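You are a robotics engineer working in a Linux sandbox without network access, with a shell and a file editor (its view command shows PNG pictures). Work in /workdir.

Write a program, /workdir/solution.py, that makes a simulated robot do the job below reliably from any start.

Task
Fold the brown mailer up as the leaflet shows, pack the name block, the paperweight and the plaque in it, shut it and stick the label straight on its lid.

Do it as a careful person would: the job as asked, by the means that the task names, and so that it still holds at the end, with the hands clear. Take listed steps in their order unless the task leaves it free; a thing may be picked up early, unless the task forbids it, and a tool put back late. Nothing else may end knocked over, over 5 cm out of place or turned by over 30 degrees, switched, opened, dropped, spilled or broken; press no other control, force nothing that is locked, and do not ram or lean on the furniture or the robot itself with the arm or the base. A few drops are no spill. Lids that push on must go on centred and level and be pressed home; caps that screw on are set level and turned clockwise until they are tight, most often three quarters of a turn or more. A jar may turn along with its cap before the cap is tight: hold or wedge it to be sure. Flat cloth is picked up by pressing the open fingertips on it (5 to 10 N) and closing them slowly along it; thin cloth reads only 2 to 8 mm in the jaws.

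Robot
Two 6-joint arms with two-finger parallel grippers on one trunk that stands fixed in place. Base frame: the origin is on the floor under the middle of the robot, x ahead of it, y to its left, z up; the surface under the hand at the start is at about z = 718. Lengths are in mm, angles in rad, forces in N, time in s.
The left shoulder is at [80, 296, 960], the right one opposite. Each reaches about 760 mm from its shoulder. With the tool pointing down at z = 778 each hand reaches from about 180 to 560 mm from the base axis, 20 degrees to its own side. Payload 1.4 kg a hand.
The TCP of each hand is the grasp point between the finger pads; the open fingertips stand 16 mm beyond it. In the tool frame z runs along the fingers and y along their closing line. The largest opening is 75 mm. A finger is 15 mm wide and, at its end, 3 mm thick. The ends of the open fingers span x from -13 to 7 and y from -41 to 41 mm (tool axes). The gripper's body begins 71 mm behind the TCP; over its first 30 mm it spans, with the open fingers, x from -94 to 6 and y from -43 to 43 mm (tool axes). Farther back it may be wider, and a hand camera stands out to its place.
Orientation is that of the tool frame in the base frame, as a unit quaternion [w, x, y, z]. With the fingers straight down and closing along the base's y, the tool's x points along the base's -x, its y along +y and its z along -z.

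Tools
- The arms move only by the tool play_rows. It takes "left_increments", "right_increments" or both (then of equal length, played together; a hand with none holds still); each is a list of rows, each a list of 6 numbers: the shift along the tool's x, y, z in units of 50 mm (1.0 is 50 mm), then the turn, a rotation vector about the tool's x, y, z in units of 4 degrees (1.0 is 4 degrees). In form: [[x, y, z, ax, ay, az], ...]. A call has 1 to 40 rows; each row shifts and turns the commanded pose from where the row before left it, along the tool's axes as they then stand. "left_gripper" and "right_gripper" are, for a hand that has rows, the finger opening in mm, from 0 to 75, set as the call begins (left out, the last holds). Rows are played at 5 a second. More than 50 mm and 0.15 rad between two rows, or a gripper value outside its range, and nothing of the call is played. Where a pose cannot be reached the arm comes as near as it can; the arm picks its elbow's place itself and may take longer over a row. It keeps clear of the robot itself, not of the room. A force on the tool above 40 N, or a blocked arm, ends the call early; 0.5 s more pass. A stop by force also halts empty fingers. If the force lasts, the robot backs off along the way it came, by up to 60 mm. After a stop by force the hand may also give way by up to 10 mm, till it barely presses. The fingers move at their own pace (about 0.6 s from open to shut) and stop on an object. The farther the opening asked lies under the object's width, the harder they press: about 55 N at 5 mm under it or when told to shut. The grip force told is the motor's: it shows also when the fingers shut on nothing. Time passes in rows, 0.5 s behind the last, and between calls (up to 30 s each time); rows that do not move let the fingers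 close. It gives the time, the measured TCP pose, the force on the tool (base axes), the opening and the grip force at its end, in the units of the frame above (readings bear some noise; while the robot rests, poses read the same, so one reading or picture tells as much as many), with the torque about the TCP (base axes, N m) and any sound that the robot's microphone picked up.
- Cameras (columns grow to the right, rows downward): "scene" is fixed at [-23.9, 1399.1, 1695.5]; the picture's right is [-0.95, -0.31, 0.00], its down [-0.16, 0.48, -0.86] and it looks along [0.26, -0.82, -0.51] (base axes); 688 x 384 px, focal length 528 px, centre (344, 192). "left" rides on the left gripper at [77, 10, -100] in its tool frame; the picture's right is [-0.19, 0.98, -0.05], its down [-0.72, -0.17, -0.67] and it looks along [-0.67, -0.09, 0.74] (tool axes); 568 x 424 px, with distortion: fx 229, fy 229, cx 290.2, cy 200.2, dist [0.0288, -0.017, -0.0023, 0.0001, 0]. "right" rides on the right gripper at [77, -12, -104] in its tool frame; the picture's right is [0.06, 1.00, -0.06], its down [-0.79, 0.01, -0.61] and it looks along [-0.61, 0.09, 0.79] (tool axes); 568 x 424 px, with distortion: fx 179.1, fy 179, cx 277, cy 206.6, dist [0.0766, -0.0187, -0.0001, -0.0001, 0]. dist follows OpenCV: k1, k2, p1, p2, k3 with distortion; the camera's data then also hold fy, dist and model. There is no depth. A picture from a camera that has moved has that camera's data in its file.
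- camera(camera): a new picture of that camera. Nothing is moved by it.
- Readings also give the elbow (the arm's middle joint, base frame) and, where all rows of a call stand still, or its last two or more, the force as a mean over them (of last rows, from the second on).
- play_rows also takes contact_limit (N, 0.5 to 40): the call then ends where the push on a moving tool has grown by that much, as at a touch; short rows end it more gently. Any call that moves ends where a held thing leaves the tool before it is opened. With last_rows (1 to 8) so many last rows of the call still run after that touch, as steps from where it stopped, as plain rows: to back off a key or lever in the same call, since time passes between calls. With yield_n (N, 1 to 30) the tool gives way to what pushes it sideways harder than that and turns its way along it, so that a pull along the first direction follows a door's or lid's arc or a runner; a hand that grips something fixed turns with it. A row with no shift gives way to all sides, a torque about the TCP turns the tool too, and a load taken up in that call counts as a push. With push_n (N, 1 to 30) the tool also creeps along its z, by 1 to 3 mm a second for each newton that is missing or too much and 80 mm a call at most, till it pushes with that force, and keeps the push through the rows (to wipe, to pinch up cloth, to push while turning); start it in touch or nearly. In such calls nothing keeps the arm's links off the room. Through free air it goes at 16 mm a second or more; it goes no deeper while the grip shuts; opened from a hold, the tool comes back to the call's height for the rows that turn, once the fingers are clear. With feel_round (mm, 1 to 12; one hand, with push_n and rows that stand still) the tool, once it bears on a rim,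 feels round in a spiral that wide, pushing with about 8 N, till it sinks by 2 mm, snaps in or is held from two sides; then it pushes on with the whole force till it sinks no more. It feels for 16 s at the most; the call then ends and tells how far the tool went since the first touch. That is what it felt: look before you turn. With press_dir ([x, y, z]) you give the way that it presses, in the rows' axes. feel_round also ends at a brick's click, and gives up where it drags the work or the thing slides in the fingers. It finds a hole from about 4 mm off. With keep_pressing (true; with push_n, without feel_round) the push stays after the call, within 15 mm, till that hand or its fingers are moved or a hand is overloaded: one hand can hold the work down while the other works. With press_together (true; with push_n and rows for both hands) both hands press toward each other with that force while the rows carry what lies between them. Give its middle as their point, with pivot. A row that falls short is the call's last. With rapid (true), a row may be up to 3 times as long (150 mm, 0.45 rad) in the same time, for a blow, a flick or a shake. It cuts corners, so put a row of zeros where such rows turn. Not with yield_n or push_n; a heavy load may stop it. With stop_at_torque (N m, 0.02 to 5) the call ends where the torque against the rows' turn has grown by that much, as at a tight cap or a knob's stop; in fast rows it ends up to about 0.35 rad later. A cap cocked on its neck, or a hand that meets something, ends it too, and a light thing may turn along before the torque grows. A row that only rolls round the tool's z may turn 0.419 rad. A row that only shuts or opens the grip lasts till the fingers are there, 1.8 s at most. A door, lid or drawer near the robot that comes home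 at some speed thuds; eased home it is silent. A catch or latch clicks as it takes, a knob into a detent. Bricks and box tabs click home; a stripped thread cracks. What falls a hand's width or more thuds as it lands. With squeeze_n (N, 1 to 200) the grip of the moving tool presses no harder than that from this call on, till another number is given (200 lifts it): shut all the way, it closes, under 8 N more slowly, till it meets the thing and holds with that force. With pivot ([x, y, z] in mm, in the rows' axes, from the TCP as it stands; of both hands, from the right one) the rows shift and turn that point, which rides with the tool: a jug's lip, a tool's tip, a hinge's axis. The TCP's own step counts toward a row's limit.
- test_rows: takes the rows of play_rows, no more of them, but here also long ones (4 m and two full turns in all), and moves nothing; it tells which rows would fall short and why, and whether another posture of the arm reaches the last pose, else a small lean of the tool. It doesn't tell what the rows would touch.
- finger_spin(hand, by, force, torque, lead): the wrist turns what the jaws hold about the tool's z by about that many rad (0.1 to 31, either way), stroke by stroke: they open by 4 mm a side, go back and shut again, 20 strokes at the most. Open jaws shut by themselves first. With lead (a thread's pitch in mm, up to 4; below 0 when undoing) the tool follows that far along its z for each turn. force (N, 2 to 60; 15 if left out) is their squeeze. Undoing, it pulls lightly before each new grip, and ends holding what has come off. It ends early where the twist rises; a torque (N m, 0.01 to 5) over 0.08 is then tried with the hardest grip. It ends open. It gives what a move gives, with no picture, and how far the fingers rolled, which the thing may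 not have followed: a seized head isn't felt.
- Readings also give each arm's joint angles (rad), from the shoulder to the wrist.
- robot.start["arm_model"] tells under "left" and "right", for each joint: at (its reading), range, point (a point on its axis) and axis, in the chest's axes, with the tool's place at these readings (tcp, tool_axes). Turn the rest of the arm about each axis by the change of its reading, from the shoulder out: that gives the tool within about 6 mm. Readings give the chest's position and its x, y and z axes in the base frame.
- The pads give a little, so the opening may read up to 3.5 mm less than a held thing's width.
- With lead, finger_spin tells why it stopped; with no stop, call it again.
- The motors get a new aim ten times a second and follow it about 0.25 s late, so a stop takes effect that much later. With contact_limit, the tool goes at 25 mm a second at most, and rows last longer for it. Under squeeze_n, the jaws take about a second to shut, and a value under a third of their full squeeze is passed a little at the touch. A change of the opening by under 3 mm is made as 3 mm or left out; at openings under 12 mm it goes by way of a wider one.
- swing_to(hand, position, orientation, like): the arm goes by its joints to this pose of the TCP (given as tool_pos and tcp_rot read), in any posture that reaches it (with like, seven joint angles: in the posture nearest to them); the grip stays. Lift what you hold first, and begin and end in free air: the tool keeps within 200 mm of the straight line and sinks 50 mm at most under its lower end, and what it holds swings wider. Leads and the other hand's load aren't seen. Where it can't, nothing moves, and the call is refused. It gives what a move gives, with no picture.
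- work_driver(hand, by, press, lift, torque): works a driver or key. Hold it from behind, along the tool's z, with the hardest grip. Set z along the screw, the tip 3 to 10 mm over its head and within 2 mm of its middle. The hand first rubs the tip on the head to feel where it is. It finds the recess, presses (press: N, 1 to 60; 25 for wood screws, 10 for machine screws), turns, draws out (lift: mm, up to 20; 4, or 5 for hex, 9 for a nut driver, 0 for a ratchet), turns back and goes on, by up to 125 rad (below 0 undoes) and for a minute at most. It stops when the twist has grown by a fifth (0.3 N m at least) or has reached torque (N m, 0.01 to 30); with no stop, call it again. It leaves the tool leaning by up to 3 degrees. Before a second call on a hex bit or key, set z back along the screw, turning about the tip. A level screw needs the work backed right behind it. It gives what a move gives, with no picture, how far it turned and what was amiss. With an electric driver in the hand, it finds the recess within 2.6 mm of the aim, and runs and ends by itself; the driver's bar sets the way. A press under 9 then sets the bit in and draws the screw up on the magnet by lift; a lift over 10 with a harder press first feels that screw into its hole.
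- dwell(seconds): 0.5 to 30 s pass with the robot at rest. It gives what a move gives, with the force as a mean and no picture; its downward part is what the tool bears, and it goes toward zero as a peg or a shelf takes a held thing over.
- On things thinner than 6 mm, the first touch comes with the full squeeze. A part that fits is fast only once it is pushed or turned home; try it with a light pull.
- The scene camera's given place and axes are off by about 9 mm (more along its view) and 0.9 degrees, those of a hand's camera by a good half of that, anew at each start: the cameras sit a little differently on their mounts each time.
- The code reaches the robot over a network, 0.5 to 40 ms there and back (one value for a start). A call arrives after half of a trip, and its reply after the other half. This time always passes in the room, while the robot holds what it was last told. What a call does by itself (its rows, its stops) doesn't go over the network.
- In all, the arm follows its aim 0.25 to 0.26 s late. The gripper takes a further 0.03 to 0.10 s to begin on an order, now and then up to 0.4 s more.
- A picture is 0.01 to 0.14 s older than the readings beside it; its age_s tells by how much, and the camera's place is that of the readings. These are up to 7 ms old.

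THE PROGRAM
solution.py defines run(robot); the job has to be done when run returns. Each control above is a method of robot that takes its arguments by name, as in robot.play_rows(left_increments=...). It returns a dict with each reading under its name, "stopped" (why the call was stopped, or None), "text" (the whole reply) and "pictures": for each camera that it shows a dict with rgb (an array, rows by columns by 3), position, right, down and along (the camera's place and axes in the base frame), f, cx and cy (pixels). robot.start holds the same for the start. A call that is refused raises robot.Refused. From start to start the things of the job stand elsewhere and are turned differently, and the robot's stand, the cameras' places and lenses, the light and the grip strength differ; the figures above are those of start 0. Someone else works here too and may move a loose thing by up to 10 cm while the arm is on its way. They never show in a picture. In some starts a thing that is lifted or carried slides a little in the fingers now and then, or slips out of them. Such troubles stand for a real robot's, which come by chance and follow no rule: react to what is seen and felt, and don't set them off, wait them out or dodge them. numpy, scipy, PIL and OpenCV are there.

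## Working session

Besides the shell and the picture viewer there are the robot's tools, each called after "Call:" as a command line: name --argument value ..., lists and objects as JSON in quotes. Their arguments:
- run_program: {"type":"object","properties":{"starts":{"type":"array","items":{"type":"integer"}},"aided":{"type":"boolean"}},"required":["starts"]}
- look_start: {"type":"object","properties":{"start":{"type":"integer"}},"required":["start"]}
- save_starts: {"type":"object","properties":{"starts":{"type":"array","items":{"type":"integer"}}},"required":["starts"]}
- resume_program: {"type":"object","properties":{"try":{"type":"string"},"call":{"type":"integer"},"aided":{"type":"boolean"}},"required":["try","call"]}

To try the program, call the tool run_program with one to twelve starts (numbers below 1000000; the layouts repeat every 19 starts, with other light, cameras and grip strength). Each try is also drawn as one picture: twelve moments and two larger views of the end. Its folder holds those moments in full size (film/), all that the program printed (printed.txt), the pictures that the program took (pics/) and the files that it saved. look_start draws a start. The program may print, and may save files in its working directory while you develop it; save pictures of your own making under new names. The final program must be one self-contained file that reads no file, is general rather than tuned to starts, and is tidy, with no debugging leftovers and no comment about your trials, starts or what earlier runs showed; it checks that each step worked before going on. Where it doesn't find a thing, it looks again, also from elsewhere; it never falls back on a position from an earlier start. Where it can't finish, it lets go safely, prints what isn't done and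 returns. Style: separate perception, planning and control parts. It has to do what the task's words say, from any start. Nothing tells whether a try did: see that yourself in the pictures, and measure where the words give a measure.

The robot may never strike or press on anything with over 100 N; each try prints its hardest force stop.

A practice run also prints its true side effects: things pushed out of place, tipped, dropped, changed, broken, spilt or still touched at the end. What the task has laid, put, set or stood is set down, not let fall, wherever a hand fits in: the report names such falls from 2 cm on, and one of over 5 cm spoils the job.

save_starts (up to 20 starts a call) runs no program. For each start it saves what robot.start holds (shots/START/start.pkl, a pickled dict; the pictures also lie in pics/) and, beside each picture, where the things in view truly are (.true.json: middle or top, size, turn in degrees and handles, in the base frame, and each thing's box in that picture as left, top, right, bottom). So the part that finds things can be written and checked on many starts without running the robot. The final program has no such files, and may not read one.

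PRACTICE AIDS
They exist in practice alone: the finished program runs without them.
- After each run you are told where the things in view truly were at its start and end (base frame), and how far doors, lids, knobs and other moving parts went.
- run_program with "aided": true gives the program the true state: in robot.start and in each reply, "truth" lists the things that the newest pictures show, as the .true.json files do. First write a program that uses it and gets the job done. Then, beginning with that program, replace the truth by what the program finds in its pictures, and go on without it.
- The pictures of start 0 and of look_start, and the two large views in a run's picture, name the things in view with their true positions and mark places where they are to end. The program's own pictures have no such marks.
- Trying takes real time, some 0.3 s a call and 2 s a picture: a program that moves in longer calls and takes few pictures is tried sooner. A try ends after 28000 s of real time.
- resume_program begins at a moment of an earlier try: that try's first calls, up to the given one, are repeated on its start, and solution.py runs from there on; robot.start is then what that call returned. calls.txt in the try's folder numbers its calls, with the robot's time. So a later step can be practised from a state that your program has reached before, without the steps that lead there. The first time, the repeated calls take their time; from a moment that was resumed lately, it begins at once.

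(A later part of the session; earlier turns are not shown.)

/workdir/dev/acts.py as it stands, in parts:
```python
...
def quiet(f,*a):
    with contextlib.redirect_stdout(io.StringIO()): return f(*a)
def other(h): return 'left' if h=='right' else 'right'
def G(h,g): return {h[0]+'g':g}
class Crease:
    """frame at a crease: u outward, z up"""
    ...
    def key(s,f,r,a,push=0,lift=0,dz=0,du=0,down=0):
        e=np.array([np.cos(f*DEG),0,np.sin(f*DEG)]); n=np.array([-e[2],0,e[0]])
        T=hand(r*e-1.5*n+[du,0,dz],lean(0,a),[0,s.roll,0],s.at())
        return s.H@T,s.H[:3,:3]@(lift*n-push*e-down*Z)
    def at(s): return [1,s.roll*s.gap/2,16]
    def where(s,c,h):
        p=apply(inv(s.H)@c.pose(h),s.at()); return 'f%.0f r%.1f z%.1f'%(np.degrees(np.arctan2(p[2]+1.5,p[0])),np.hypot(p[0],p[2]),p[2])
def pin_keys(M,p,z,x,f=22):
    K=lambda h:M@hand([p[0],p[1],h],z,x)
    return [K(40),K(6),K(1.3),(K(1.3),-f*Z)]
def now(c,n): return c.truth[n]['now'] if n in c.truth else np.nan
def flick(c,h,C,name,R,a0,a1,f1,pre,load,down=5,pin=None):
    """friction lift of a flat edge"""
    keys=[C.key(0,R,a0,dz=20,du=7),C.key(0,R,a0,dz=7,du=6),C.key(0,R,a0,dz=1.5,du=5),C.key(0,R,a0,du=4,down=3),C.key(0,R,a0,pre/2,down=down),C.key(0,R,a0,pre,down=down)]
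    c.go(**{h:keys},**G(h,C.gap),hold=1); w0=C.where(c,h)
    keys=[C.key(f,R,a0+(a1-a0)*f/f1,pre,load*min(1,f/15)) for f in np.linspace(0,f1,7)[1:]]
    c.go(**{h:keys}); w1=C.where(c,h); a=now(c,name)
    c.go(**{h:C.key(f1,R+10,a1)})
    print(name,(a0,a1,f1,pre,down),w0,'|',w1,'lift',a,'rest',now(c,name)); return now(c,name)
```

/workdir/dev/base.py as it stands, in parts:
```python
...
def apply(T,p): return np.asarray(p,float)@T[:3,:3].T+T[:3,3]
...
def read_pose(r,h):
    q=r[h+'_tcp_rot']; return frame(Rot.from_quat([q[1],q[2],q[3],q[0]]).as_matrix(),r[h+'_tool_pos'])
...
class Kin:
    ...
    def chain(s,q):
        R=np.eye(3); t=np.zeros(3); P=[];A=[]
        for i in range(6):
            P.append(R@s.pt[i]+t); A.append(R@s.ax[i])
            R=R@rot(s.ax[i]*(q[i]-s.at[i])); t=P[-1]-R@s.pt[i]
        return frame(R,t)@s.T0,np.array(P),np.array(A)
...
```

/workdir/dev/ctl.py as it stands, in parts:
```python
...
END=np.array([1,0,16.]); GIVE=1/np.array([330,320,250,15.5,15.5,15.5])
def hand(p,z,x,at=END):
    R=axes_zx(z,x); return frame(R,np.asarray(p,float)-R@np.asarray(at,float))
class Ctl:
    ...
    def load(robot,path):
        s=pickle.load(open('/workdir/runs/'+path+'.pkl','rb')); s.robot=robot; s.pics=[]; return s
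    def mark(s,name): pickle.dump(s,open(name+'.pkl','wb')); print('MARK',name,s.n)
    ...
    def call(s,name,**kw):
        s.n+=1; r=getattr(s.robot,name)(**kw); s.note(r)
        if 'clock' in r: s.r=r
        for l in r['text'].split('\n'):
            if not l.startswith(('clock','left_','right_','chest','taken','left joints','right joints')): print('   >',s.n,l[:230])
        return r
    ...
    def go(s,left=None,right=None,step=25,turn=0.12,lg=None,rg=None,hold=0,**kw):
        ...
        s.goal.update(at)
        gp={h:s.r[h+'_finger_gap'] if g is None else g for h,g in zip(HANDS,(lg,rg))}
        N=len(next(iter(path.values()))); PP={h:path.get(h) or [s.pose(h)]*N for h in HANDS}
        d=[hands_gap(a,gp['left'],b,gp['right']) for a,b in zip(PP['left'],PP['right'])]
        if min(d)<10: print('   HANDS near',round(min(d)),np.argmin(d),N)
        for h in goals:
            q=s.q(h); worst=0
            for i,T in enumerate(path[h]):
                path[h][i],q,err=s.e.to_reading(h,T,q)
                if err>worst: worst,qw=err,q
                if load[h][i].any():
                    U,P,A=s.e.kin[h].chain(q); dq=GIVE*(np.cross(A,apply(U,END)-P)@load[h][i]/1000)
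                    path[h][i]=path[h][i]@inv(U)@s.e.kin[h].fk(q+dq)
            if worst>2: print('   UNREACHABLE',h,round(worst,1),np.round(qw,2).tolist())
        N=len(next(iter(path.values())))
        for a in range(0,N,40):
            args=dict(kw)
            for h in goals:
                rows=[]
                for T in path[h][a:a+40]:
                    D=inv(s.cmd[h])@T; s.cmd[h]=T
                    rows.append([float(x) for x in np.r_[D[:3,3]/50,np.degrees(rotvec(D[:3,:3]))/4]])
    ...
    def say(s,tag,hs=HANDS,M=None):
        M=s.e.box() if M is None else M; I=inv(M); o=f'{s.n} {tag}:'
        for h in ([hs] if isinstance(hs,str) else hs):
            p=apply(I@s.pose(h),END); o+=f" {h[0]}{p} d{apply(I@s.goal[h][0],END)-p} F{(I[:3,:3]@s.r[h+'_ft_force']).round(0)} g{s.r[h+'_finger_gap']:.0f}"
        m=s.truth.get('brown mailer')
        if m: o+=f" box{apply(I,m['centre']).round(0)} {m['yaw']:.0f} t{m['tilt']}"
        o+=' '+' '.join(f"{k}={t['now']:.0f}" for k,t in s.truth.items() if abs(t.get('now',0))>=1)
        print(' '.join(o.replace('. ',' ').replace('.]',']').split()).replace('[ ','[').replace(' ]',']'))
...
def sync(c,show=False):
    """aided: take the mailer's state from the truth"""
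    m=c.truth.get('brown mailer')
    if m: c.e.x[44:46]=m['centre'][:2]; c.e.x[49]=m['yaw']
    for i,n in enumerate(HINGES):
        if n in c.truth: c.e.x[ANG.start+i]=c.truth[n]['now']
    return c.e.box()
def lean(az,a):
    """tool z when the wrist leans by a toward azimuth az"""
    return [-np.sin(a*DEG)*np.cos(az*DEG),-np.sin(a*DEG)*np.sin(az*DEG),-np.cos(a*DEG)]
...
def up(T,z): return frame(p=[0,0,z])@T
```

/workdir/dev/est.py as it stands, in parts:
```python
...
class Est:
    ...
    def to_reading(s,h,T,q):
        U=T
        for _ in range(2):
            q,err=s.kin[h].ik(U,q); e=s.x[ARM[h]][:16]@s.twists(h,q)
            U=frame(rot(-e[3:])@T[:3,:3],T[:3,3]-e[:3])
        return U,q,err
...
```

Call:
run_program --starts '[8,27,46]' --aided true

```text
start 8: the program ran to its end; ended at 60 s after 37 calls; force stops 0; side effects: prize box lid is still touched; picture: runs/033_start8/film.png
truly, at the start (base frame, mm): brown mailer middle [458.0, 58.0, 726.0], turned 168.0 degrees; name block middle [267.0, 302.0, 733.0], turned 65.0 degrees; brown mailer inside top [457.0, 54.0, 727.0], turned 168.0 degrees; paperweight middle [361.0, 422.0, 732.0], turned -68.0 degrees; plaque middle [478.0, 274.0, 732.0], turned -171.0 degrees; label middle [549.0, -261.0, 800.0], turned -78.0 degrees; brown mailer right lid wing middle [330.0, -80.0, 726.0], turned to 0.0 degrees (shut 90.0, open 0.0); brown mailer right back ear middle [335.0, 2.0, 726.0], turned to 0.0 degrees (shut 90.0, open 0.0); brown mailer lid middle [425.0, -99.0, 726.0], turned to -0.0 degrees (shut 90.0, open 0.0); brown mailer back wall middle [441.0, -21.0, 726.0], turned to -0.0 degrees (shut 90.0, open 0.0); brown mailer right front ear middle [368.0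, 158.0, 726.0], turned to -0.0 degrees (shut 90.0, open 0.0); brown mailer tuck flap middle [410.0, -173.0, 726.0], turned to -0.0 degrees (shut 90.0, open 0.0); brown mailer right outer wall middle [344.0, 82.0, 726.0], turned to -0.0 degrees (shut 90.0, open 0.0); brown mailer right wall top middle [314.0, 88.0, 726.0], turned to 0.0 degrees (shut 90.0, open 0.0); brown mailer right inner wall middle [284.0, 94.0, 726.0], turned to 0.0 degrees (shut 90.0, open 0.0); brown mailer left lid wing middle [520.0, -119.0, 726.0], turned to 0.0 degrees (shut 90.0, open 0.0)
truly, at the end (base frame, mm): brown mailer middle [458.0, 58.0, 726.0], turned 168.0 degrees; name block middle [267.0, 302.0, 733.0], turned 65.0 degrees; brown mailer inside top [457.0, 54.0, 727.0], turned 168.0 degrees; paperweight middle [361.0, 422.0, 732.0], turned -68.0 degrees; plaque middle [478.0, 274.0, 732.0], turned -171.0 degrees; label middle [549.0, -261.0, 800.0], turned -78.0 degrees; brown mailer lid middle [425.0, -99.0, 726.0], turned to 0.0 degrees (shut 90.0, open 0.0); brown mailer tuck flap middle [410.0, -173.0, 726.0], turned to 0.0 degrees (shut 90.0, open 0.0); brown mailer back wall middle [441.0, -21.0, 726.0], turned to -0.0 degrees (shut 90.0, open 0.0); brown mailer right lid wing middle [330.0, -80.0, 726.0], turned to 0.1 degrees (shut 90.0, open 0.0); brown mailer right back ear middle [335.0, 2.0, 726.0], turned to 0.1 degrees (shut 90.0, open 0.0); brown mailer left lid wing middle [520.0, -119.0, 726.0], turned to 0.1 degrees (shut 90.0, open 0.0); brown mailer left back ear middle [547.0, -42.0, 726.0], turned to 0.0 degrees (shut 90.0, open 0.0); brown mailer right outer wall middle [344.0, 82.0, 726.0], turned to 0.0 degrees (shut 90.0, open 0.0); brown mailer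 right wall top middle [314.0, 88.0, 726.0], turned to -0.0 degrees (shut 90.0, open 0.0); brown mailer left outer wall middle [571.0, 35.0, 726.0], turned to 0.0 degrees (shut 90.0, open 0.0)
truly, parts that move: brown mailer right lid wing turns from 90 (shut) to 0 (open) degrees: 0 at the start, 0 to 0.1 on the way, 0.1 at the end; brown mailer right back ear turns from 90 (shut) to 0 (open) degrees: 0 at the start, 0 to 0.1 on the way, 0.1 at the end; brown mailer lid turns from 90 (shut) to 0 (open) degrees: -0 at the start, -0 to -0 on the way, 0 at the end; brown mailer back wall turns from 90 (shut) to 0 (open) degrees: -0 at the start, -0 to -0 on the way, -0 at the end; brown mailer right front ear turns from 90 (shut) to 0 (open) degrees: -0 at the start, -0 to -0 on the way, 0 at the end; brown mailer tuck flap turns from 90 (shut) to 0 (open) degrees: -0 at the start, -0 to -0 on the way, 0 at the end; brown mailer right outer wall turns from 90 (shut) to 0 (open) degrees: -0 at the start, -0 to -0 on the way, 0 at the end; brown mailer right wall top turns from 90 (shut) to 0 (open) degrees: 0 at the start, 0 to 0 on the way, -0 at the end
front (8, 30, 25, 11, 7) f1 r49.7 z-0.9 | f48 r40.0 z29.0 lift -0.0 rest -0.0
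front (8, 30, 25, 11, 7) f1 r49.2 z-0.7 | f48 r39.7 z29.1 lift 0.0 rest 0.0
front (8, 30, 25, 11, 7) f1 r49.2 z-1.0 | f49 r40.6 z30.2 lift 0.0 rest 0.0
tuck (8, 30, 25, 11, 7) f1 r44.2 z-0.9 | f48 r36.4 z26.5 lift 0.0 rest 0.0
tuck (8, 30, 25, 11, 7) f-0 r44.1 z-1.7 | f49 r37.1 z27.3 lift 0.0 rest 0.0
tuck (8, 30, 25, 11, 7) f0 r44.1 z-1.4 | f47 r36.3 z25.9 lift 0.0 rest 0.0

start 27: the program ran to its end; ended at 60 s after 37 calls; force stops 0; side effects: prize box lid is still touched; picture: runs/033_start27/film.png
truly, at the start (base frame, mm): brown mailer middle [458.0, 58.0, 726.0], turned 168.0 degrees; name block middle [267.0, 302.0, 733.0], turned 65.0 degrees; brown mailer inside top [457.0, 54.0, 727.0], turned 168.0 degrees; paperweight middle [361.0, 422.0, 732.0], turned -68.0 degrees; plaque middle [478.0, 274.0, 732.0], turned -171.0 degrees; label middle [549.0, -261.0, 800.0], turned -78.0 degrees; brown mailer right lid wing middle [330.0, -80.0, 726.0], turned to 0.0 degrees (shut 90.0, open 0.0); brown mailer right back ear middle [335.0, 2.0, 726.0], turned to 0.0 degrees (shut 90.0, open 0.0); brown mailer lid middle [425.0, -99.0, 726.0], turned to -0.0 degrees (shut 90.0, open 0.0); brown mailer back wall middle [441.0, -21.0, 726.0], turned to -0.0 degrees (shut 90.0, open 0.0); brown mailer tuck flap middle [410.0, -173.0, 726.0], turned to -0.0 degrees (shut 90.0, open 0.0); brown mailer right outer wall middle [344.0, 82.0, 726.0], turned to -0.0 degrees (shut 90.0, open 0.0); brown mailer right wall top middle [314.0, 88.0, 726.0], turned to 0.0 degrees (shut 90.0, open 0.0); brown mailer right inner wall middle [284.0, 94.0, 726.0], turned to 0.0 degrees (shut 90.0, open 0.0); brown mailer right front ear middle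 [368.0, 158.0, 726.0], turned to -0.0 degrees (shut 90.0, open 0.0); brown mailer left lid wing middle [520.0, -119.0, 726.0], turned to 0.0 degrees (shut 90.0, open 0.0)
truly, at the end (base frame, mm): brown mailer middle [458.0, 59.0, 726.0], turned 168.0 degrees; name block middle [267.0, 302.0, 733.0], turned 65.0 degrees; brown mailer inside top [457.0, 55.0, 727.0], turned 168.0 degrees; paperweight middle [361.0, 422.0, 732.0], turned -68.0 degrees; plaque middle [478.0, 274.0, 732.0], turned -171.0 degrees; label middle [549.0, -261.0, 800.0], turned -78.0 degrees; brown mailer lid middle [425.0, -98.0, 726.0], turned to 0.0 degrees (shut 90.0, open 0.0); brown mailer back wall middle [441.0, -21.0, 726.0], turned to -0.0 degrees (shut 90.0, open 0.0); brown mailer tuck flap middle [410.0, -172.0, 726.0], turned to 0.5 degrees (shut 90.0, open 0.0); brown mailer right lid wing middle [330.0, -79.0, 726.0], turned to 0.1 degrees (shut 90.0, open 0.0); brown mailer right back ear middle [335.0, 3.0, 726.0], turned to 0.1 degrees (shut 90.0, open 0.0); brown mailer left lid wing middle [520.0, -119.0, 726.0], turned to 0.0 degrees (shut 90.0, open 0.0); brown mailer left back ear middle [547.0, -41.0, 726.0], turned to 0.0 degrees (shut 90.0, open 0.0); brown mailer right outer wall middle [344.0, 82.0, 726.0], turned to 0.0 degrees (shut 90.0, open 0.0); brown mailer right wall top middle [314.0, 89.0, 726.0], turned to -0.0 degrees (shut 90.0, open 0.0); brown mailer left outer wall middle [571.0, 35.0, 726.0], turned to -0.0 degrees (shut 90.0, open 0.0)
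truly, parts that move: brown mailer right lid wing turns from 90 (shut) to 0 (open) degrees: 0 at the start, 0 to 0.1 on the way, 0.1 at the end; brown mailer right back ear turns from 90 (shut) to 0 (open) degrees: 0 at the start, 0 to 0.1 on the way, 0.1 at the end; brown mailer lid turns from 90 (shut) to 0 (open) degrees: -0 at the start, -0 to -0 on the way, 0 at the end; brown mailer back wall turns from 90 (shut) to 0 (open) degrees: -0 at the start, -0 to -0 on the way, -0 at the end; brown mailer tuck flap turns from 90 (shut) to 0 (open) degrees: -0 at the start, -0 to 0.5 on the way, 0.5 at the end; brown mailer right outer wall turns from 90 (shut) to 0 (open) degrees: -0 at the start, -0 to -0 on the way, 0 at the end; brown mailer right wall top turns from 90 (shut) to 0 (open) degrees: 0 at the start, 0 to 0 on the way, -0 at the end; brown mailer right inner wall turns from 90 (shut) to 0 (open) degrees: 0 at the start, 0 to 0 on the way, -0 at the end
front (15, 35, 25, 9, 5) f1 r49.9 z-0.5 | f44 r43.5 z29.4 lift 0.4 rest 0.4
front (15, 35, 25, 9, 5) f1 r49.8 z-0.5 | f44 r43.5 z29.5 lift -0.0 rest -0.0
front (15, 35, 25, 9, 5) f1 r49.9 z-0.8 | f45 r43.7 z29.8 lift 0.2 rest 0.2
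tuck (15, 35, 25, 9, 5) f2 r44.8 z-0.2 | f44 r40.8 z27.4 lift 0.4 rest 0.4
tuck (15, 35, 25, 9, 5) f1 r44.8 z-0.5 | f43 r40.6 z27.1 lift 0.0 rest 0.0
tuck (15, 35, 25, 9, 5) f1 r44.9 z-0.4 | f43 r40.9 z27.1 lift 0.5 rest 0.5

start 46: the program ran to its end; ended at 56 s after 37 calls; force stops 0; side effects: prize box lid is still touched; picture: runs/033_start46/film.png
truly, at the start (base frame, mm): brown mailer middle [458.0, 58.0, 726.0], turned 168.0 degrees; name block middle [267.0, 302.0, 733.0], turned 65.0 degrees; brown mailer inside top [457.0, 54.0, 727.0], turned 168.0 degrees; paperweight middle [361.0, 422.0, 732.0], turned -68.0 degrees; plaque middle [478.0, 274.0, 732.0], turned -171.0 degrees; label middle [549.0, -261.0, 800.0], turned -78.0 degrees; brown mailer right back ear middle [335.0, 2.0, 726.0], turned to 0.0 degrees (shut 90.0, open 0.0); brown mailer right lid wing middle [330.0, -80.0, 726.0], turned to 0.0 degrees (shut 90.0, open 0.0); brown mailer right front ear middle [368.0, 158.0, 726.0], turned to -0.0 degrees (shut 90.0, open 0.0); brown mailer right inner wall middle [284.0, 94.0, 726.0], turned to 0.0 degrees (shut 90.0, open 0.0); brown mailer right wall top middle [314.0, 88.0, 726.0], turned to 0.0 degrees (shut 90.0, open 0.0); brown mailer right outer wall middle [344.0, 82.0, 726.0], turned to -0.0 degrees (shut 90.0, open 0.0); brown mailer front wall middle [474.0, 137.0, 726.0], turned to 0.0 degrees (shut 90.0, open 0.0); brown mailer lid middle [425.0, -99.0, 726.0], turned to -0.0 degrees (shut 90.0, open 0.0); brown mailer back wall middle [441.0, -21.0, 726.0], turned to -0.0 degrees (shut 90.0, open 0.0); brown mailer tuck flap middle [410.0, -173.0, 726.0], turned to -0.0 degrees (shut 90.0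, open 0.0)
truly, at the end (base frame, mm): brown mailer middle [458.0, 59.0, 726.0], turned 168.0 degrees; brown mailer inside top [457.0, 55.0, 727.0], turned 168.0 degrees; paperweight middle [361.0, 422.0, 732.0], turned -68.0 degrees; label middle [549.0, -261.0, 800.0], turned -78.0 degrees; brown mailer lid middle [425.0, -98.0, 726.0], turned to 0.0 degrees (shut 90.0, open 0.0); brown mailer tuck flap middle [410.0, -172.0, 729.0], turned to 7.0 degrees (shut 90.0, open 0.0); brown mailer back wall middle [441.0, -21.0, 726.0], turned to -0.0 degrees (shut 90.0, open 0.0); brown mailer right lid wing middle [330.0, -79.0, 726.0], turned to 0.1 degrees (shut 90.0, open 0.0); brown mailer right back ear middle [335.0, 3.0, 726.0], turned to 0.1 degrees (shut 90.0, open 0.0); brown mailer left lid wing middle [520.0, -119.0, 726.0], turned to 0.0 degrees (shut 90.0, open 0.0); brown mailer left back ear middle [547.0, -41.0, 726.0], turned to 0.0 degrees (shut 90.0, open 0.0); brown mailer right outer wall middle [344.0, 82.0, 726.0], turned to 0.0 degrees (shut 90.0, open 0.0); brown mailer right wall top middle [314.0, 89.0, 726.0], turned to -0.0 degrees (shut 90.0, open 0.0); brown mailer left outer wall middle [571.0, 35.0, 726.0], turned to -0.0 degrees (shut 90.0, open 0.0); brown mailer right inner wall middle [284.0, 95.0, 726.0], turned to -0.0 degrees (shut 90.0, open 0.0); brown mailer front wall middle [474.0, 138.0, 728.0], turned to 5.2 degrees (shut 90.0, open 0.0)
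truly, parts that move: brown mailer right back ear turns from 90 (shut) to 0 (open) degrees: 0 at the start, 0 to 0.1 on the way, 0.1 at the end; brown mailer right lid wing turns from 90 (shut) to 0 (open) degrees: 0 at the start, 0 to 0.1 on the way, 0.1 at the end; brown mailer right front ear turns from 90 (shut) to 0 (open) degrees: -0 at the start, -0 to -0 on the way, 0 at the end; brown mailer right inner wall turns from 90 (shut) to 0 (open) degrees: 0 at the start, 0 to 0 on the way, -0 at the end; brown mailer right wall top turns from 90 (shut) to 0 (open) degrees: 0 at the start, 0 to 0 on the way, -0 at the end; brown mailer right outer wall turns from 90 (shut) to 0 (open) degrees: -0 at the start, -0 to -0 on the way, 0 at the end; brown mailer front wall turns from 90 (shut) to 0 (open) degrees: 0 at the start, 0 to 22.2 on the way, 5.2 at the end; brown mailer lid turns from 90 (shut) to 0 (open) degrees: -0 at the start, -0 to -0 on the way, 0 at the end
front (8, 8, 25, 12, 7) f1 r49.0 z-0.9 | f24 r49.4 z18.5 lift 18.6 rest 3.0
front (8, 8, 25, 12, 7) f0 r48.7 z-1.2 | f23 r48.7 z17.7 lift 20.2 rest 3.8
front (8, 8, 25, 12, 7) f1 r48.5 z-1.0 | f24 r47.8 z17.9 lift 22.2 rest 5.2
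tuck (8, 8, 25, 12, 7) f0 r43.7 z-1.2 | f57 r27.4 z22.4 lift 1.7 rest 1.7
tuck (8, 8, 25, 12, 7) f0 r43.8 z-1.1 | f24 r43.4 z16.1 lift 21.0 rest 4.9
tuck (8, 8, 25, 12, 7) f-0 r43.3 z-1.5 | f26 r42.3 z17.2 lift 25.4 rest 7.0
```

```bash
cd /workdir && cat > solution.py <<'E'
import sys,time; sys.path.insert(0,'/workdir/dev')
from acts import *
def run(robot):
    c=Ctl(robot); quiet(calibrate_aided,c); M=c.e.box(); k=1 if M[0,0]<0 else -1; X=[k,0,0]; h='left' if k>0 else 'right'
    C=Crease(M,'front',45*k,k,40)
    c.go(**{other(h):pin_keys(M,[45*k,30],lean(90,20),X,28),h:C.key(0,60,10,dz=50)},**G(h,C.gap),**G(other(h),0))
    R=54
    for a,pre,down,slow in [(8,12,7,0),(8,12,7,1),(15,12,7,0),(15,12,7,1),(8,9,5,0),(8,9,5,1),(15,9,5,0),(15,9,5,1),(8,16,8,0),(8,16,8,1),(5,12,7,0),(22,12,7,1),(8,12,12,1),(8,12,3,1)]:
        c.go(**{h:[C.key(0,R,a,dz=10,du=6),C.key(0,R,a,dz=1.5,du=5),C.key(0,R,a,du=4,down=3),C.key(0,R,a,pre/2,down=down),C.key(0,R,a,pre,down=down)]},hold=1); w0=C.where(c,h)
        fs=[0,0,1,2,3,4,6,8,10,12] if slow else [4,8,12]
        c.go(**{h:([C.key(0,R,a,pre,down=down/2)] if slow else [])+[C.key(f,R,a,pre,f/5) for f in fs]}); w1=C.where(c,h); f1=now(c,'front')
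        c.go(**{h:[C.key(12,R+8,a),C.key(0,R+8,a,dz=16),C.key(0,R-8,a,dz=16),C.key(0,R-8,a,dz=3,down=4),C.key(0,R-8,a,dz=3,down=4),C.key(0,R-8,a,dz=4),C.key(0,R,a,dz=12)]})
        print((a,pre,down,slow),w0[3:],'|',w1,'lift',f1,'rest',now(c,'front'))
E
```

```text
(no output)
```

Call:
run_program --starts '[8,3,17]' --aided true

```text
start 8: the program ran to its end; ended at 106 s after 58 calls; force stops 0; side effects: prize box is still touched; picture: runs/034_start8/film.png
truly, at the start (base frame, mm): brown mailer middle [458.0, 58.0, 726.0], turned 168.0 degrees; name block middle [267.0, 302.0, 733.0], turned 65.0 degrees; brown mailer inside top [457.0, 54.0, 727.0], turned 168.0 degrees; paperweight middle [361.0, 422.0, 732.0], turned -68.0 degrees; plaque middle [478.0, 274.0, 732.0], turned -171.0 degrees; label middle [549.0, -261.0, 800.0], turned -78.0 degrees; brown mailer right lid wing middle [330.0, -80.0, 726.0], turned to 0.0 degrees (shut 90.0, open 0.0); brown mailer right back ear middle [335.0, 2.0, 726.0], turned to 0.0 degrees (shut 90.0, open 0.0); brown mailer lid middle [425.0, -99.0, 726.0], turned to -0.0 degrees (shut 90.0, open 0.0); brown mailer back wall middle [441.0, -21.0, 726.0], turned to -0.0 degrees (shut 90.0, open 0.0); brown mailer right front ear middle [368.0, 158.0, 726.0], turned to -0.0 degrees (shut 90.0, open 0.0); brown mailer tuck flap middle [410.0, -173.0, 726.0], turned to -0.0 degrees (shut 90.0, open 0.0); brown mailer right outer wall middle [344.0, 82.0, 726.0], turned to -0.0 degrees (shut 90.0, open 0.0); brown mailer right wall top middle [314.0, 88.0, 726.0], turned to 0.0 degrees (shut 90.0, open 0.0); brown mailer right inner wall middle [284.0, 94.0, 726.0], turned to 0.0 degrees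 (shut 90.0, open 0.0); brown mailer left lid wing middle [520.0, -119.0, 726.0], turned to 0.0 degrees (shut 90.0, open 0.0)
truly, at the end (base frame, mm): brown mailer middle [457.0, 58.0, 726.0], turned 168.0 degrees; brown mailer inside top [457.0, 54.0, 727.0], turned 168.0 degrees; paperweight middle [361.0, 422.0, 732.0], turned -68.0 degrees; plaque middle [478.0, 274.0, 732.0], turned -171.0 degrees; label middle [549.0, -261.0, 800.0], turned -78.0 degrees; brown mailer front wall middle [474.0, 137.0, 726.0], turned to -0.0 degrees (shut 90.0, open 0.0); brown mailer back wall middle [441.0, -22.0, 726.0], turned to 0.0 degrees (shut 90.0, open 0.0); brown mailer right front ear middle [367.0, 158.0, 726.0], turned to 0.0 degrees (shut 90.0, open 0.0); brown mailer right back ear middle [335.0, 2.0, 726.0], turned to 0.0 degrees (shut 90.0, open 0.0); brown mailer right outer wall middle [344.0, 81.0, 726.0], turned to 0.0 degrees (shut 90.0, open 0.0); brown mailer right wall top middle [314.0, 87.0, 726.0], turned to -0.0 degrees (shut 90.0, open 0.0); brown mailer lid middle [425.0, -99.0, 726.0], turned to -0.0 degrees (shut 90.0, open 0.0); brown mailer right lid wing middle [330.0, -81.0, 726.0], turned to -0.0 degrees (shut 90.0, open 0.0); brown mailer right inner wall middle [284.0, 93.0, 726.0], turned to -0.0 degrees (shut 90.0, open 0.0); brown mailer left front ear middle [580.0, 114.0, 726.0], turned to 0.0 degrees (shut 90.0, open 0.0); brown mailer left back ear middle [548.0, -42.0, 726.0], turned to 0.0 degrees (shut 90.0, open 0.0)
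truly, parts that move: brown mailer right lid wing turns from 90 (shut) to 0 (open) degrees: 0 at the start, 0 to 0 on the way, -0 at the end; brown mailer right back ear turns from 90 (shut) to 0 (open) degrees: 0 at the start, 0 to 0 on the way, 0 at the end; brown mailer lid turns from 90 (shut) to 0 (open) degrees: -0 at the start, -0 to -0 on the way, -0 at the end; brown mailer back wall turns from 90 (shut) to 0 (open) degrees: -0 at the start, -0 to -0 on the way, 0 at the end; brown mailer right front ear turns from 90 (shut) to 0 (open) degrees: -0 at the start, -0 to -0 on the way, 0 at the end; brown mailer tuck flap turns from 90 (shut) to 0 (open) degrees: -0 at the start, -0 to -0 on the way, -0 at the end; brown mailer right outer wall turns from 90 (shut) to 0 (open) degrees: -0 at the start, -0 to -0 on the way, 0 at the end; brown mailer right wall top turns from 90 (shut) to 0 (open) degrees: 0 at the start, 0 to 0 on the way, -0 at the end
(8, 12, 7, 0) r49.4 z-0.5 | f11 r49.1 z7.9 lift 7.5 rest -0.0
(8, 12, 7, 1) r49.4 z-0.5 | f12 r49.0 z9.0 lift 8.4 rest -0.0
(15, 12, 7, 0) r48.9 z-0.8 | f12 r48.5 z8.3 lift 6.9 rest -0.0
(15, 12, 7, 1) r49.3 z-0.4 | f11 r48.9 z7.7 lift 6.3 rest -0.0
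(8, 9, 5, 0) r49.9 z-0.4 | f12 r50.2 z8.9 lift 7.9 rest -0.0
(8, 9, 5, 1) r49.8 z-0.6 | f11 r49.7 z7.6 lift 6.7 rest -0.0
(15, 9, 5, 0) r49.8 z0.1 | f12 r50.1 z8.5 lift 7.1 rest -0.0
(15, 9, 5, 1) r50.0 z0.1 | f12 r49.7 z9.3 lift 8.1 rest -0.0
(8, 16, 8, 0) r48.0 z-0.5 | f12 r47.8 z8.9 lift 8.1 rest -0.0
(8, 16, 8, 1) r48.0 z-0.9 | f10 r47.6 z6.6 lift 5.7 rest 0.1
(5, 12, 7, 0) r48.9 z-1.0 | f12 r48.7 z8.4 lift 7.9 rest -0.0
(22, 12, 7, 1) r49.5 z-0.1 | f13 r49.2 z9.3 lift 7.5 rest -0.0
(8, 12, 12, 1)  r54.5 z-1.7 | f11 r49.0 z7.9 lift 6.8 rest -0.0
(8, 12, 3, 1) r48.9 z-0.2 | f12 r48.6 z8.5 lift 7.8 rest -0.0

start 3: the program ran to its end; ended at 107 s after 58 calls; force stops 0; side effects: prize box is still touched; picture: runs/034_start3/film.png
truly, at the start (base frame, mm): brown mailer middle [435.0, -40.0, 731.0], turned -28.0 degrees; name block middle [375.0, 213.0, 738.0], turned 95.0 degrees; brown mailer inside top [437.0, -36.0, 732.0], turned -28.0 degrees; paperweight middle [597.0, 316.0, 737.0], turned -91.0 degrees; plaque middle [504.0, 346.0, 737.0], turned 166.0 degrees; label middle [477.0, -305.0, 805.0], turned -62.0 degrees; brown mailer left front ear middle [302.0, -60.0, 731.0], turned to -0.0 degrees (shut 90.0, open 0.0); brown mailer left outer wall middle [333.0, 14.0, 731.0], turned to -0.0 degrees (shut 90.0, open 0.0); brown mailer front wall middle [398.0, -111.0, 731.0], turned to 0.0 degrees (shut 90.0, open 0.0); brown mailer left wall top middle [305.0, 29.0, 731.0], turned to 0.0 degrees (shut 90.0, open 0.0); brown mailer left inner wall middle [278.0, 43.0, 731.0], turned to 0.0 degrees (shut 90.0, open 0.0); brown mailer left back ear middle [376.0, 81.0, 731.0], turned to 0.0 degrees (shut 90.0, open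 0.0); brown mailer back wall middle [473.0, 32.0, 731.0], turned to -0.0 degrees (shut 90.0, open 0.0); brown mailer right front ear middle [494.0, -160.0, 731.0], turned to -0.0 degrees (shut 90.0, open 0.0); brown mailer left lid wing middle [424.0, 148.0, 731.0], turned to 0.0 degrees (shut 90.0, open 0.0); brown mailer right outer wall middle [538.0, -94.0, 731.0], turned to -0.0 degrees (shut 90.0, open 0.0)
truly, at the end (base frame, mm): brown mailer middle [440.0, -35.0, 731.0], turned -27.0 degrees; name block middle [375.0, 213.0, 738.0], turned 95.0 degrees; brown mailer inside top [441.0, -31.0, 732.0], turned -27.0 degrees; paperweight middle [597.0, 316.0, 737.0], turned -91.0 degrees; plaque middle [504.0, 346.0, 737.0], turned 166.0 degrees; label middle [477.0, -305.0, 805.0], turned -62.0 degrees; brown mailer front wall middle [403.0, -107.0, 731.0], turned to 0.0 degrees (shut 90.0, open 0.0); brown mailer left front ear middle [307.0, -57.0, 731.0], turned to 0.0 degrees (shut 90.0, open 0.0); brown mailer back wall middle [476.0, 38.0, 731.0], turned to 0.0 degrees (shut 90.0, open 0.0); brown mailer left back ear middle [379.0, 85.0, 731.0], turned to 0.1 degrees (shut 90.0, open 0.0); brown mailer left outer wall middle [336.0, 18.0, 731.0], turned to 0.1 degrees (shut 90.0, open 0.0); brown mailer left wall top middle [309.0, 32.0, 731.0], turned to 0.0 degrees (shut 90.0, open 0.0); brown mailer lid middle [512.0, 108.0, 731.0], turned to -0.0 degrees (shut 90.0, open 0.0); brown mailer left lid wing middle [426.0, 153.0, 731.0], turned to 0.0 degrees (shut 90.0, open 0.0); brown mailer left inner wall middle [282.0, 46.0, 731.0], turned to -0.0 degrees (shut 90.0, open 0.0); brown mailer right back ear middle [572.0, -13.0, 731.0], turned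 to 0.0 degrees (shut 90.0, open 0.0)
truly, parts that move: brown mailer left front ear turns from 90 (shut) to 0 (open) degrees: -0 at the start, -0 to -0 on the way, 0 at the end; brown mailer left outer wall turns from 90 (shut) to 0 (open) degrees: -0 at the start, -0 to 0.1 on the way, 0.1 at the end; brown mailer front wall turns from 90 (shut) to 0 (open) degrees: 0 at the start, 0 to 10.8 on the way, 0 at the end; brown mailer left wall top turns from 90 (shut) to 0 (open) degrees: 0 at the start, 0 to 0 on the way, 0 at the end; brown mailer left inner wall turns from 90 (shut) to 0 (open) degrees: 0 at the start, 0 to 0 on the way, -0 at the end; brown mailer left back ear turns from 90 (shut) to 0 (open) degrees: 0 at the start, 0 to 0.1 on the way, 0.1 at the end; brown mailer back wall turns from 90 (shut) to 0 (open) degrees: -0 at the start, -0 to -0 on the way, 0 at the end; brown mailer right front ear turns from 90 (shut) to 0 (open) degrees: -0 at the start, -0 to -0 on the way, 0 at the end
(8, 12, 7, 0) r47.5 z-0.1 | f13 r47.5 z9.5 lift 9.4 rest -0.0
(8, 12, 7, 1) r47.1 z-0.2 | f15 r47.0 z10.8 lift 10.8 rest -0.0
(15, 12, 7, 0) r47.3 z0.5 | f14 r47.0 z9.9 lift 8.8 rest -0.0
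(15, 12, 7, 1) r46.6 z0.4 | f15 r46.5 z10.9 lift 9.8 rest -0.0
(8, 9, 5, 0) r47.0 z-0.3 | f13 r47.0 z9.1 lift 9.0 rest -0.0
(8, 9, 5, 1) r46.8 z-0.5 | f14 r46.7 z9.9 lift 9.6 rest 0.0
(15, 9, 5, 0) r46.7 z0.7 | f39 r30.0 z18.0 lift 0.2 rest 0.3
(15, 9, 5, 1) r46.8 z0.5 | f15 r46.7 z10.3 lift 8.9 rest 0.2
(8, 16, 8, 0) r42.9 z0.5 | f17 r43.4 z11.2 lift 10.5 rest -0.0
(8, 16, 8, 1) r42.2 z-0.3 | f15 r42.5 z9.9 lift 9.5 rest 0.0
(5, 12, 7, 0) r43.0 z-0.3 | f16 r43.5 z10.6 lift 10.8 rest -0.0
(22, 12, 7, 1) r43.8 z1.5 | f58 r30.2 z25.2 lift -0.0 rest -0.0
(8, 12, 12, 1) r43.3 z-0.5 | f16 r43.1 z10.8 lift 10.5 rest -0.0
(8, 12, 3, 1) r42.6 z1.5 | f15 r42.8 z9.9 lift 9.2 rest 0.0

start 17: the program ran to its end; ended at 106 s after 58 calls; force stops 0; side effects: prize box is still touched; picture: runs/034_start17/film.png
truly, at the start (base frame, mm): brown mailer middle [451.0, -50.0, 729.0], turned -25.0 degrees; name block middle [403.0, 373.0, 737.0], turned -93.0 degrees; brown mailer inside top [453.0, -46.0, 731.0], turned -25.0 degrees; paperweight middle [505.0, 316.0, 736.0], turned 33.0 degrees; plaque middle [351.0, 282.0, 736.0], turned 152.0 degrees; label middle [560.0, -261.0, 803.0], turned -78.0 degrees; brown mailer left lid wing middle [430.0, 137.0, 729.0], turned to 0.0 degrees (shut 90.0, open 0.0); brown mailer left back ear middle [386.0, 68.0, 729.0], turned to 0.0 degrees (shut 90.0, open 0.0); brown mailer left inner wall middle [290.0, 24.0, 729.0], turned to 0.0 degrees (shut 90.0, open 0.0); brown mailer left wall top middle [318.0, 11.0, 729.0], turned to 0.0 degrees (shut 90.0, open 0.0); brown mailer left outer wall middle [346.0, -1.0, 729.0], turned to -0.0 degrees (shut 90.0, open 0.0); brown mailer lid middle [518.0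, 96.0, 729.0], turned to -0.0 degrees (shut 90.0, open 0.0); brown mailer tuck flap middle [550.0, 165.0, 729.0], turned to -0.0 degrees (shut 90.0, open 0.0); brown mailer back wall middle [485.0, 24.0, 729.0], turned to -0.0 degrees (shut 90.0, open 0.0); brown mailer left front ear middle [320.0, -77.0, 729.0], turned to -0.0 degrees (shut 90.0, open 0.0); brown mailer right lid wing middle [607.0, 56.0, 729.0], turned to 0.0 degrees (shut 90.0, open 0.0)
truly, at the end (base frame, mm): brown mailer middle [456.0, -43.0, 729.0], turned -23.0 degrees; name block middle [403.0, 373.0, 737.0], turned -93.0 degrees; brown mailer inside top [458.0, -40.0, 731.0], turned -23.0 degrees; paperweight middle [505.0, 316.0, 736.0], turned 33.0 degrees; plaque middle [351.0, 282.0, 736.0], turned 152.0 degrees; label middle [563.0, -255.0, 803.0], turned -81.0 degrees; brown mailer front wall middle [424.0, -118.0, 730.0], turned to -0.0 degrees (shut 90.0, open 0.0); brown mailer back wall middle [488.0, 31.0, 730.0], turned to 0.0 degrees (shut 90.0, open 0.0); brown mailer left front ear middle [325.0, -74.0, 730.0], turned to 0.0 degrees (shut 90.0, open 0.0); brown mailer left back ear middle [388.0, 72.0, 730.0], turned to 0.1 degrees (shut 90.0, open 0.0); brown mailer left outer wall middle [350.0, 2.0, 730.0], turned to 0.1 degrees (shut 90.0, open 0.0); brown mailer left wall top middle [321.0, 14.0, 730.0], turned to 0.0 degrees (shut 90.0, open 0.0); brown mailer lid middle [519.0, 104.0, 730.0], turned to -0.0 degrees (shut 90.0, open 0.0); brown mailer left lid wing middle [431.0, 143.0, 730.0], turned to 0.0 degrees (shut 90.0, open 0.0); brown mailer left inner wall middle [293.0, 26.0, 730.0], turned to 0.0 degrees (shut 90.0, open 0.0); brown mailer right back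 ear middle [587.0, -13.0, 730.0], turned to 0.1 degrees (shut 90.0, open 0.0)
truly, parts that move: brown mailer left lid wing turns from 90 (shut) to 0 (open) degrees: 0 at the start, 0 to 0 on the way, 0 at the end; brown mailer left back ear turns from 90 (shut) to 0 (open) degrees: 0 at the start, 0 to 0.1 on the way, 0.1 at the end; brown mailer left inner wall turns from 90 (shut) to 0 (open) degrees: 0 at the start, 0 to 0 on the way, 0 at the end; brown mailer left wall top turns from 90 (shut) to 0 (open) degrees: 0 at the start, 0 to 0 on the way, 0 at the end; brown mailer left outer wall turns from 90 (shut) to 0 (open) degrees: -0 at the start, -0 to 0.1 on the way, 0.1 at the end; brown mailer lid turns from 90 (shut) to 0 (open) degrees: -0 at the start, -0 to -0 on the way, -0 at the end; brown mailer tuck flap turns from 90 (shut) to 0 (open) degrees: -0 at the start, -0 to -0 on the way, -0 at the end; brown mailer back wall turns from 90 (shut) to 0 (open) degrees: -0 at the start, -0 to -0 on the way, 0 at the end
(8, 12, 7, 0) r48.5 z-0.4 | f13 r48.5 z9.4 lift 9.1 rest -0.0
(8, 12, 7, 1) r48.6 z-0.4 | f14 r48.2 z9.9 lift 9.6 rest -0.0
(15, 12, 7, 0) r48.3 z0.7 | f13 r48.1 z9.6 lift 8.0 rest -0.0
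(15, 12, 7, 1) r47.9 z0.4 | f15 r47.5 z10.8 lift 9.5 rest -0.0
(8, 9, 5, 0) r48.0 z-0.1 | f13 r47.8 z9.5 lift 9.2 rest -0.0
(8, 9, 5, 1) r47.8 z-0.6 | f13 r47.7 z9.3 lift 9.0 rest -0.0
(15, 9, 5, 0) r47.9 z0.4 | f14 r47.3 z9.8 lift 8.4 rest -0.0
(15, 9, 5, 1) r55.8 z0.4 | f14 r47.5 z10.0 lift 8.5 rest -0.0
(8, 16, 8, 0) r44.4 z0.0 | f15 r44.2 z10.0 lift 9.3 rest -0.0
(8, 16, 8, 1) r43.5 z-0.0 | f15 r43.6 z9.8 lift 9.1 rest -0.0
(5, 12, 7, 0) r44.2 z-0.7 | f13 r43.9 z8.5 lift 8.3 rest -0.0
(22, 12, 7, 1) r44.7 z1.6 | f15 r44.2 z10.2 lift 8.2 rest 0.1
(8, 12, 12, 1) r56.3 z-0.8 | f16 r43.1 z10.3 lift 9.0 rest -0.0
(8, 12, 3, 1) r42.4 z0.3 | f15 r42.7 z9.6 lift 8.9 rest -0.0
```

```bash
cd /workdir && python - <<'E'
s=open('dev/acts.py').read()
s=s[:s.index('def flick')]+'''def flick(c,h,C,name,R,f1,pre,load,a=7):
    """friction lift of a flat edge"""
    down=2+pre*.4
    c.go(**{h:[C.key(0,R,a,dz=20,du=7),C.key(0,R,a,dz=7,du=6),C.key(0,R,a,dz=1.5,du=5),C.key(0,R,a,du=4,down=3),C.key(0,R,a,pre*.7,down=4),C.key(0,R,a,pre,down=down)]},**G(h,C.gap),hold=1); w0=C.where(c,h)
    c.go(**{h:[C.key(f,R,a,pre,load*min(1,f/15)) for f in np.linspace(0,f1,7)[1:]]}); w1=C.where(c,h); f=now(c,name)
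    c.go(**{h:[C.key(f1,R+4,a),C.key(0,R+8,a,dz=R*np.sin(f1*DEG))]})
    print(name,w0,'|',w1,'lift',f,'rest',now(c,name)); return now(c,name)
'''
s=s.replace("return [1,s.roll*s.gap/2,16]","return [1,s.roll*(s.gap/2 if s.gap else -2.5),16]")
open('dev/acts.py','w').write(s)
E
cat > solution.py <<'E'
import sys,time; sys.path.insert(0,'/workdir/dev')
from acts import *
def run(robot):
    c=Ctl.load(robot,'022_start8/cal'); M=c.e.box(); X=[1,0,0]
    C=Crease(M,'back',10,-1,40); pin=pin_keys(M,[10,-40],lean(-90,55),X,16)
    c.go(left=pin,right=C.key(0,215,7,dz=50),lg=0,rg=40)
    flick(c,'right',C,'back',207,20,6,1); c.say('flick')
    C=Crease(M,'back',10,-1,0)
    c.go(right=[C.key(0,222,50,dz=40),C.key(0,218,50,dz=12),C.key(0,215,50,dz=6),C.key(0,203,50,dz=6),C.key(2,195,50,3,dz=6)],rg=0); c.say('under')
    la=lambda f:np.interp(f,[60,140],[52,10])
    for fr in ([(10,190),(20,185),(30,175)],[(40,150),(50,110),(60,80),(70,66)],[(80,64),(90,62),(100,60),(110,60)],[(120,60),(130,60),(140,60)],[(148,60)]):
        c.go(right=[C.key(f,r,la(f),lift=240/r) for f,r in fr],step=15); c.say('f%d'%fr[-1][0])
    c.call('dwell',seconds=8)
    c.go(right=[C.key(f,60,la(f)) for f in range(140,59,-20)]+[C.key(30,130,52)]); c.say('off')
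    c.go(left=pin[::-1]); c.mark('back')
    M=sync(c); C=Crease(M,'front',45,1,40); pin=pin_keys(M,[10,20],lean(90,8),X,28)
    c.go(left=C.key(0,100,20,dz=80),right=[M@hand([10,150,230],lean(60,40),X),M@hand([10,20,230],lean(0,25),X),up(pin[0],60)],lg=40)
    c.go(right=pin); c.say('pin')
    flick(c,'left',C,'front',54,28,12,3); c.mark('flick')
E
```

```text
(no output)
```

Call:
resume_program --try "022_start8" --call 15 --aided true

```text
start 8: the program ran to its end; ended at 61 s after 18 calls; force stops 0; side effects: prize box is still touched; picture: runs/035_start8/film.png
truly, at the start (base frame, mm): brown mailer middle [458.0, 58.0, 726.0], turned 168.0 degrees; name block middle [267.0, 302.0, 733.0], turned 65.0 degrees; brown mailer inside top [457.0, 54.0, 727.0], turned 168.0 degrees; paperweight middle [361.0, 422.0, 732.0], turned -68.0 degrees; plaque middle [478.0, 274.0, 732.0], turned -171.0 degrees; label middle [549.0, -261.0, 800.0], turned -78.0 degrees; brown mailer right lid wing middle [330.0, -80.0, 726.0], turned to 0.0 degrees (shut 90.0, open 0.0); brown mailer right back ear middle [335.0, 2.0, 726.0], turned to 0.0 degrees (shut 90.0, open 0.0); brown mailer lid middle [425.0, -99.0, 726.0], turned to -0.0 degrees (shut 90.0, open 0.0); brown mailer back wall middle [441.0, -21.0, 726.0], turned to -0.0 degrees (shut 90.0, open 0.0); brown mailer right front ear middle [368.0, 158.0, 726.0], turned to -0.0 degrees (shut 90.0, open 0.0); brown mailer tuck flap middle [410.0, -173.0, 726.0], turned to -0.0 degrees (shut 90.0, open 0.0); brown mailer right outer wall middle [344.0, 82.0, 726.0], turned to -0.0 degrees (shut 90.0, open 0.0); brown mailer right wall top middle [314.0, 88.0, 726.0], turned to 0.0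 degrees (shut 90.0, open 0.0); brown mailer right inner wall middle [284.0, 94.0, 726.0], turned to 0.0 degrees (shut 90.0, open 0.0); brown mailer left lid wing middle [520.0, -119.0, 726.0], turned to 0.0 degrees (shut 90.0, open 0.0)
truly, at the end (base frame, mm): brown mailer middle [458.0, 58.0, 726.0], turned 168.0 degrees; brown mailer inside top [457.0, 54.0, 727.0], turned 168.0 degrees; paperweight middle [361.0, 422.0, 732.0], turned -68.0 degrees; plaque middle [478.0, 274.0, 732.0], turned -171.0 degrees; label middle [549.0, -261.0, 800.0], turned -78.0 degrees; brown mailer back wall middle [441.0, -21.0, 726.0], turned to -0.0 degrees (shut 90.0, open 0.0); brown mailer front wall middle [474.0, 137.0, 727.0], turned to 3.3 degrees (shut 90.0, open 0.0); brown mailer right front ear middle [368.0, 158.0, 727.0], turned to 0.0 degrees (shut 90.0, open 0.0); brown mailer right outer wall middle [344.0, 82.0, 726.0], turned to 0.0 degrees (shut 90.0, open 0.0); brown mailer right back ear middle [335.0, 2.0, 726.0], turned to 0.0 degrees (shut 90.0, open 0.0); brown mailer left outer wall middle [571.0, 35.0, 726.0], turned to 0.1 degrees (shut 90.0, open 0.0); brown mailer left back ear middle [547.0, -42.0, 726.0], turned to 0.0 degrees (shut 90.0, open 0.0); brown mailer lid middle [425.0, -99.0, 726.0], turned to 0.3 degrees (shut 90.0, open 0.0); brown mailer right wall top middle [314.0, 88.0, 726.0], turned to -0.0 degrees (shut 90.0, open 0.0); brown mailer left wall top middle [601.0, 29.0, 726.0], turned to -0.0 degrees (shut 90.0, open 0.0); brown mailer left front ear middle [580.0, 114.0, 727.0], turned to 0.0 degrees (shut 90.0, open 0.0)
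truly, parts that move: brown mailer right lid wing turns from 90 (shut) to 0 (open) degrees: 0 at the start, 0 to 0 on the way, -0 at the end; brown mailer right back ear turns from 90 (shut) to 0 (open) degrees: 0 at the start, 0 to 0 on the way, 0 at the end; brown mailer lid turns from 90 (shut) to 0 (open) degrees: -0 at the start, -0 to 10.9 on the way, 0.3 at the end; brown mailer back wall turns from 90 (shut) to 0 (open) degrees: -0 at the start, -0 to 10.3 on the way, -0 at the end; brown mailer right front ear turns from 90 (shut) to 0 (open) degrees: -0 at the start, -0 to -0 on the way, 0 at the end; brown mailer tuck flap turns from 90 (shut) to 0 (open) degrees: -0 at the start, -0 to 3.3 on the way, 0.8 at the end; brown mailer right outer wall turns from 90 (shut) to 0 (open) degrees: -0 at the start, -0 to -0 on the way, 0 at the end; brown mailer right wall top turns from 90 (shut) to 0 (open) degrees: 0 at the start, 0 to 0 on the way, -0 at the end
back f-0 r204.2 z-1.7 | f19 r203.1 z66.3 lift 10.3 rest 0.1
19 flick: l[9.2 -41.5 -0.6] d[0.8 1.5 1.9] F[2 0 15] g0 r[10.7 248.7 69.6] d[-0.7 -0 2.1] F[-4 -2 -1] g40 box[-0 -0 0] 168 t0
20 under: l[9.3 -41.5 -0.7] d[0.7 1.5 2] F[1 2 14] g0 r[12.1 247.5 11.7] d[-2.1 2.5 -2.3] F[-1 -0 -3] g0 box[-0 -0 0] 168 t0
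21 f30: l[9.3 -41.5 -0.6] d[0.7 1.5 1.9] F[0 1 15] g0 r[9.8 205 87.1] d[0.2 2.4 -2.8] F[-4 1 -3] g0 box[-0 -0 0] 168 t0
22 f70: l[9.3 -41.5 -0.6] d[0.7 1.5 1.9] F[1 1 15] g0 r[9.6 72.4 69.9] d[0.4 6.8 -10.2] F[3 2 2] g0 box[-0 -0 0] 168 t0
23 f110: l[9.3 -41.5 -0.5] d[0.7 1.5 1.8] F[0 1 15] g0 r[7.9 29.6 61.6] d[2.1 7.1 -5.8] F[4 2 1] g0 box[-0 -0 0] 168 t0
24 f140: l[9.3 -41.4 -0.5] d[0.7 1.4 1.8] F[-0 1 14] g0 r[8.3 4 39.2] d[1.7 6.9 0] F[5 5 1] g0 box[-0 -0 0] 168 t0
25 f148: l[9.3 -41.4 -0.5] d[0.7 1.4 1.8] F[1 1 14] g0 r[8.1 1.1 33.3] d[1.9 4.8 -0.7] F[5 5 0] g0 box[-0 -0 0] 168 t0
27 off: l[9.4 -41.3 -0.5] d[0.6 1.3 1.8] F[1 1 15] g0 r[9.5 168.2 61.1] d[0.5 0.2 0.6] F[-3 -1 -3] g0 box[-0 -0 0] 168 t0
MARK back 28
   UNREACHABLE right 14.5 [0.78, 1.05, 0.26, 1.54, 1.92, 0.93]
30 pin: l[44.2 -134.4 83.7] d[0.8 -0.3 1.6] F[-3 -0 -1] g40 r[13.1 25.5 -5.2] d[-3.1 -5.5 6.5] F[1 1 28] g0 box[-0 -0 0] 168 t0
front f1 r49.8 z-0.9 | f23 r49.9 z18.5 lift 19.0 rest 3.3
MARK flick 33
```

```bash
cd /workdir && python - <<'E'
s=open('dev/ctl.py').read()
s=s.replace("""                path[h][i],q,err=s.e.to_reading(h,T,q)
                if err>worst: worst,qw=err,q
                if load[h][i].any():
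                    U,P,A=s.e.kin[h].chain(q); dq=GIVE*(np.cross(A,apply(U,END)-P)@load[h][i]/1000)
                    path[h][i]=path[h][i]@inv(U)@s.e.kin[h].fk(q+dq)
""","""                path[h][i],q,err=s.e.to_reading(h,T,q)
                if err>worst: worst,qw=err,q
                q0,drag=s.__dict__.setdefault('drag',{}).get(h,(q,0*q)); drag=np.clip(drag+1.5*(q-q0),-DRAG,DRAG); s.drag[h]=(q,drag)
                U,P,A=s.e.kin[h].chain(q); dq=GIVE*(np.cross(A,apply(U,END)-P)@load[h][i]/1000)+drag
                path[h][i]=path[h][i]@inv(U)@s.e.kin[h].fk(q+dq)
""").replace("def hand(p","DRAG=np.array([.002,.002,.002,.009,.009,.009])\ndef hand(p")
open('dev/ctl.py','w').write(s)
E
cat > solution.py <<'E'
import sys,time; sys.path.insert(0,'/workdir/dev')
from acts import *
def run(robot):
    c=Ctl.load(robot,'022_start8/cal'); M=c.e.box(); X=[1,0,0]
    def jerr(h):
        q=c.q(h); k=c.e.kin[h]; a=k.ik(c.cmd[h],q)[0]-k.ik(read_pose(c.r,h),q)[0]; print('   jerr',h,(a*1000).round(0),(c.drag[h][1]*1000).round(0))
    C=Crease(M,'back',10,-1,40); pin=pin_keys(M,[10,-40],lean(-90,55),X,16)
    c.go(left=pin[0],right=C.key(0,215,7,dz=50),lg=0,rg=40,hold=1); jerr('left'); jerr('right')
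    R=207;a=10
    c.go(left=pin,right=[C.key(0,R,a,dz=20,du=7),C.key(0,R,a,dz=7,du=6),C.key(0,R,a,dz=1.5,du=5),C.key(0,R,a,du=4,down=3),C.key(0,R,a,5,down=4),C.key(0,R,a,7,down=5)],hold=1)
    c.go(right=[C.key(f,R,a,7) for f in (1,2,3)]+[C.key(3+i*.3,R,a+i*4,9,1) for i in range(11)]+[C.key(8,R,50,5,1)]); c.say('rolled')
    la=lambda f:np.interp(f,[60,140],[52,10])
    c.go(right=[C.key(12,R-12,52,2,1),C.key(20,R-20,52,2,1)]); c.say('under')
    for fr in ([(30,175)],[(40,150),(50,110),(60,80),(70,66)],[(80,64),(90,62),(100,60),(110,60)],[(120,60),(130,60),(140,60)],[(148,60)])[:1]:
        c.go(right=[C.key(f,r,la(f),lift=240/r) for f,r in fr],step=15); c.say('f%d'%fr[-1][0])
    c.mark('a')
E
```

```text
(no output)
```

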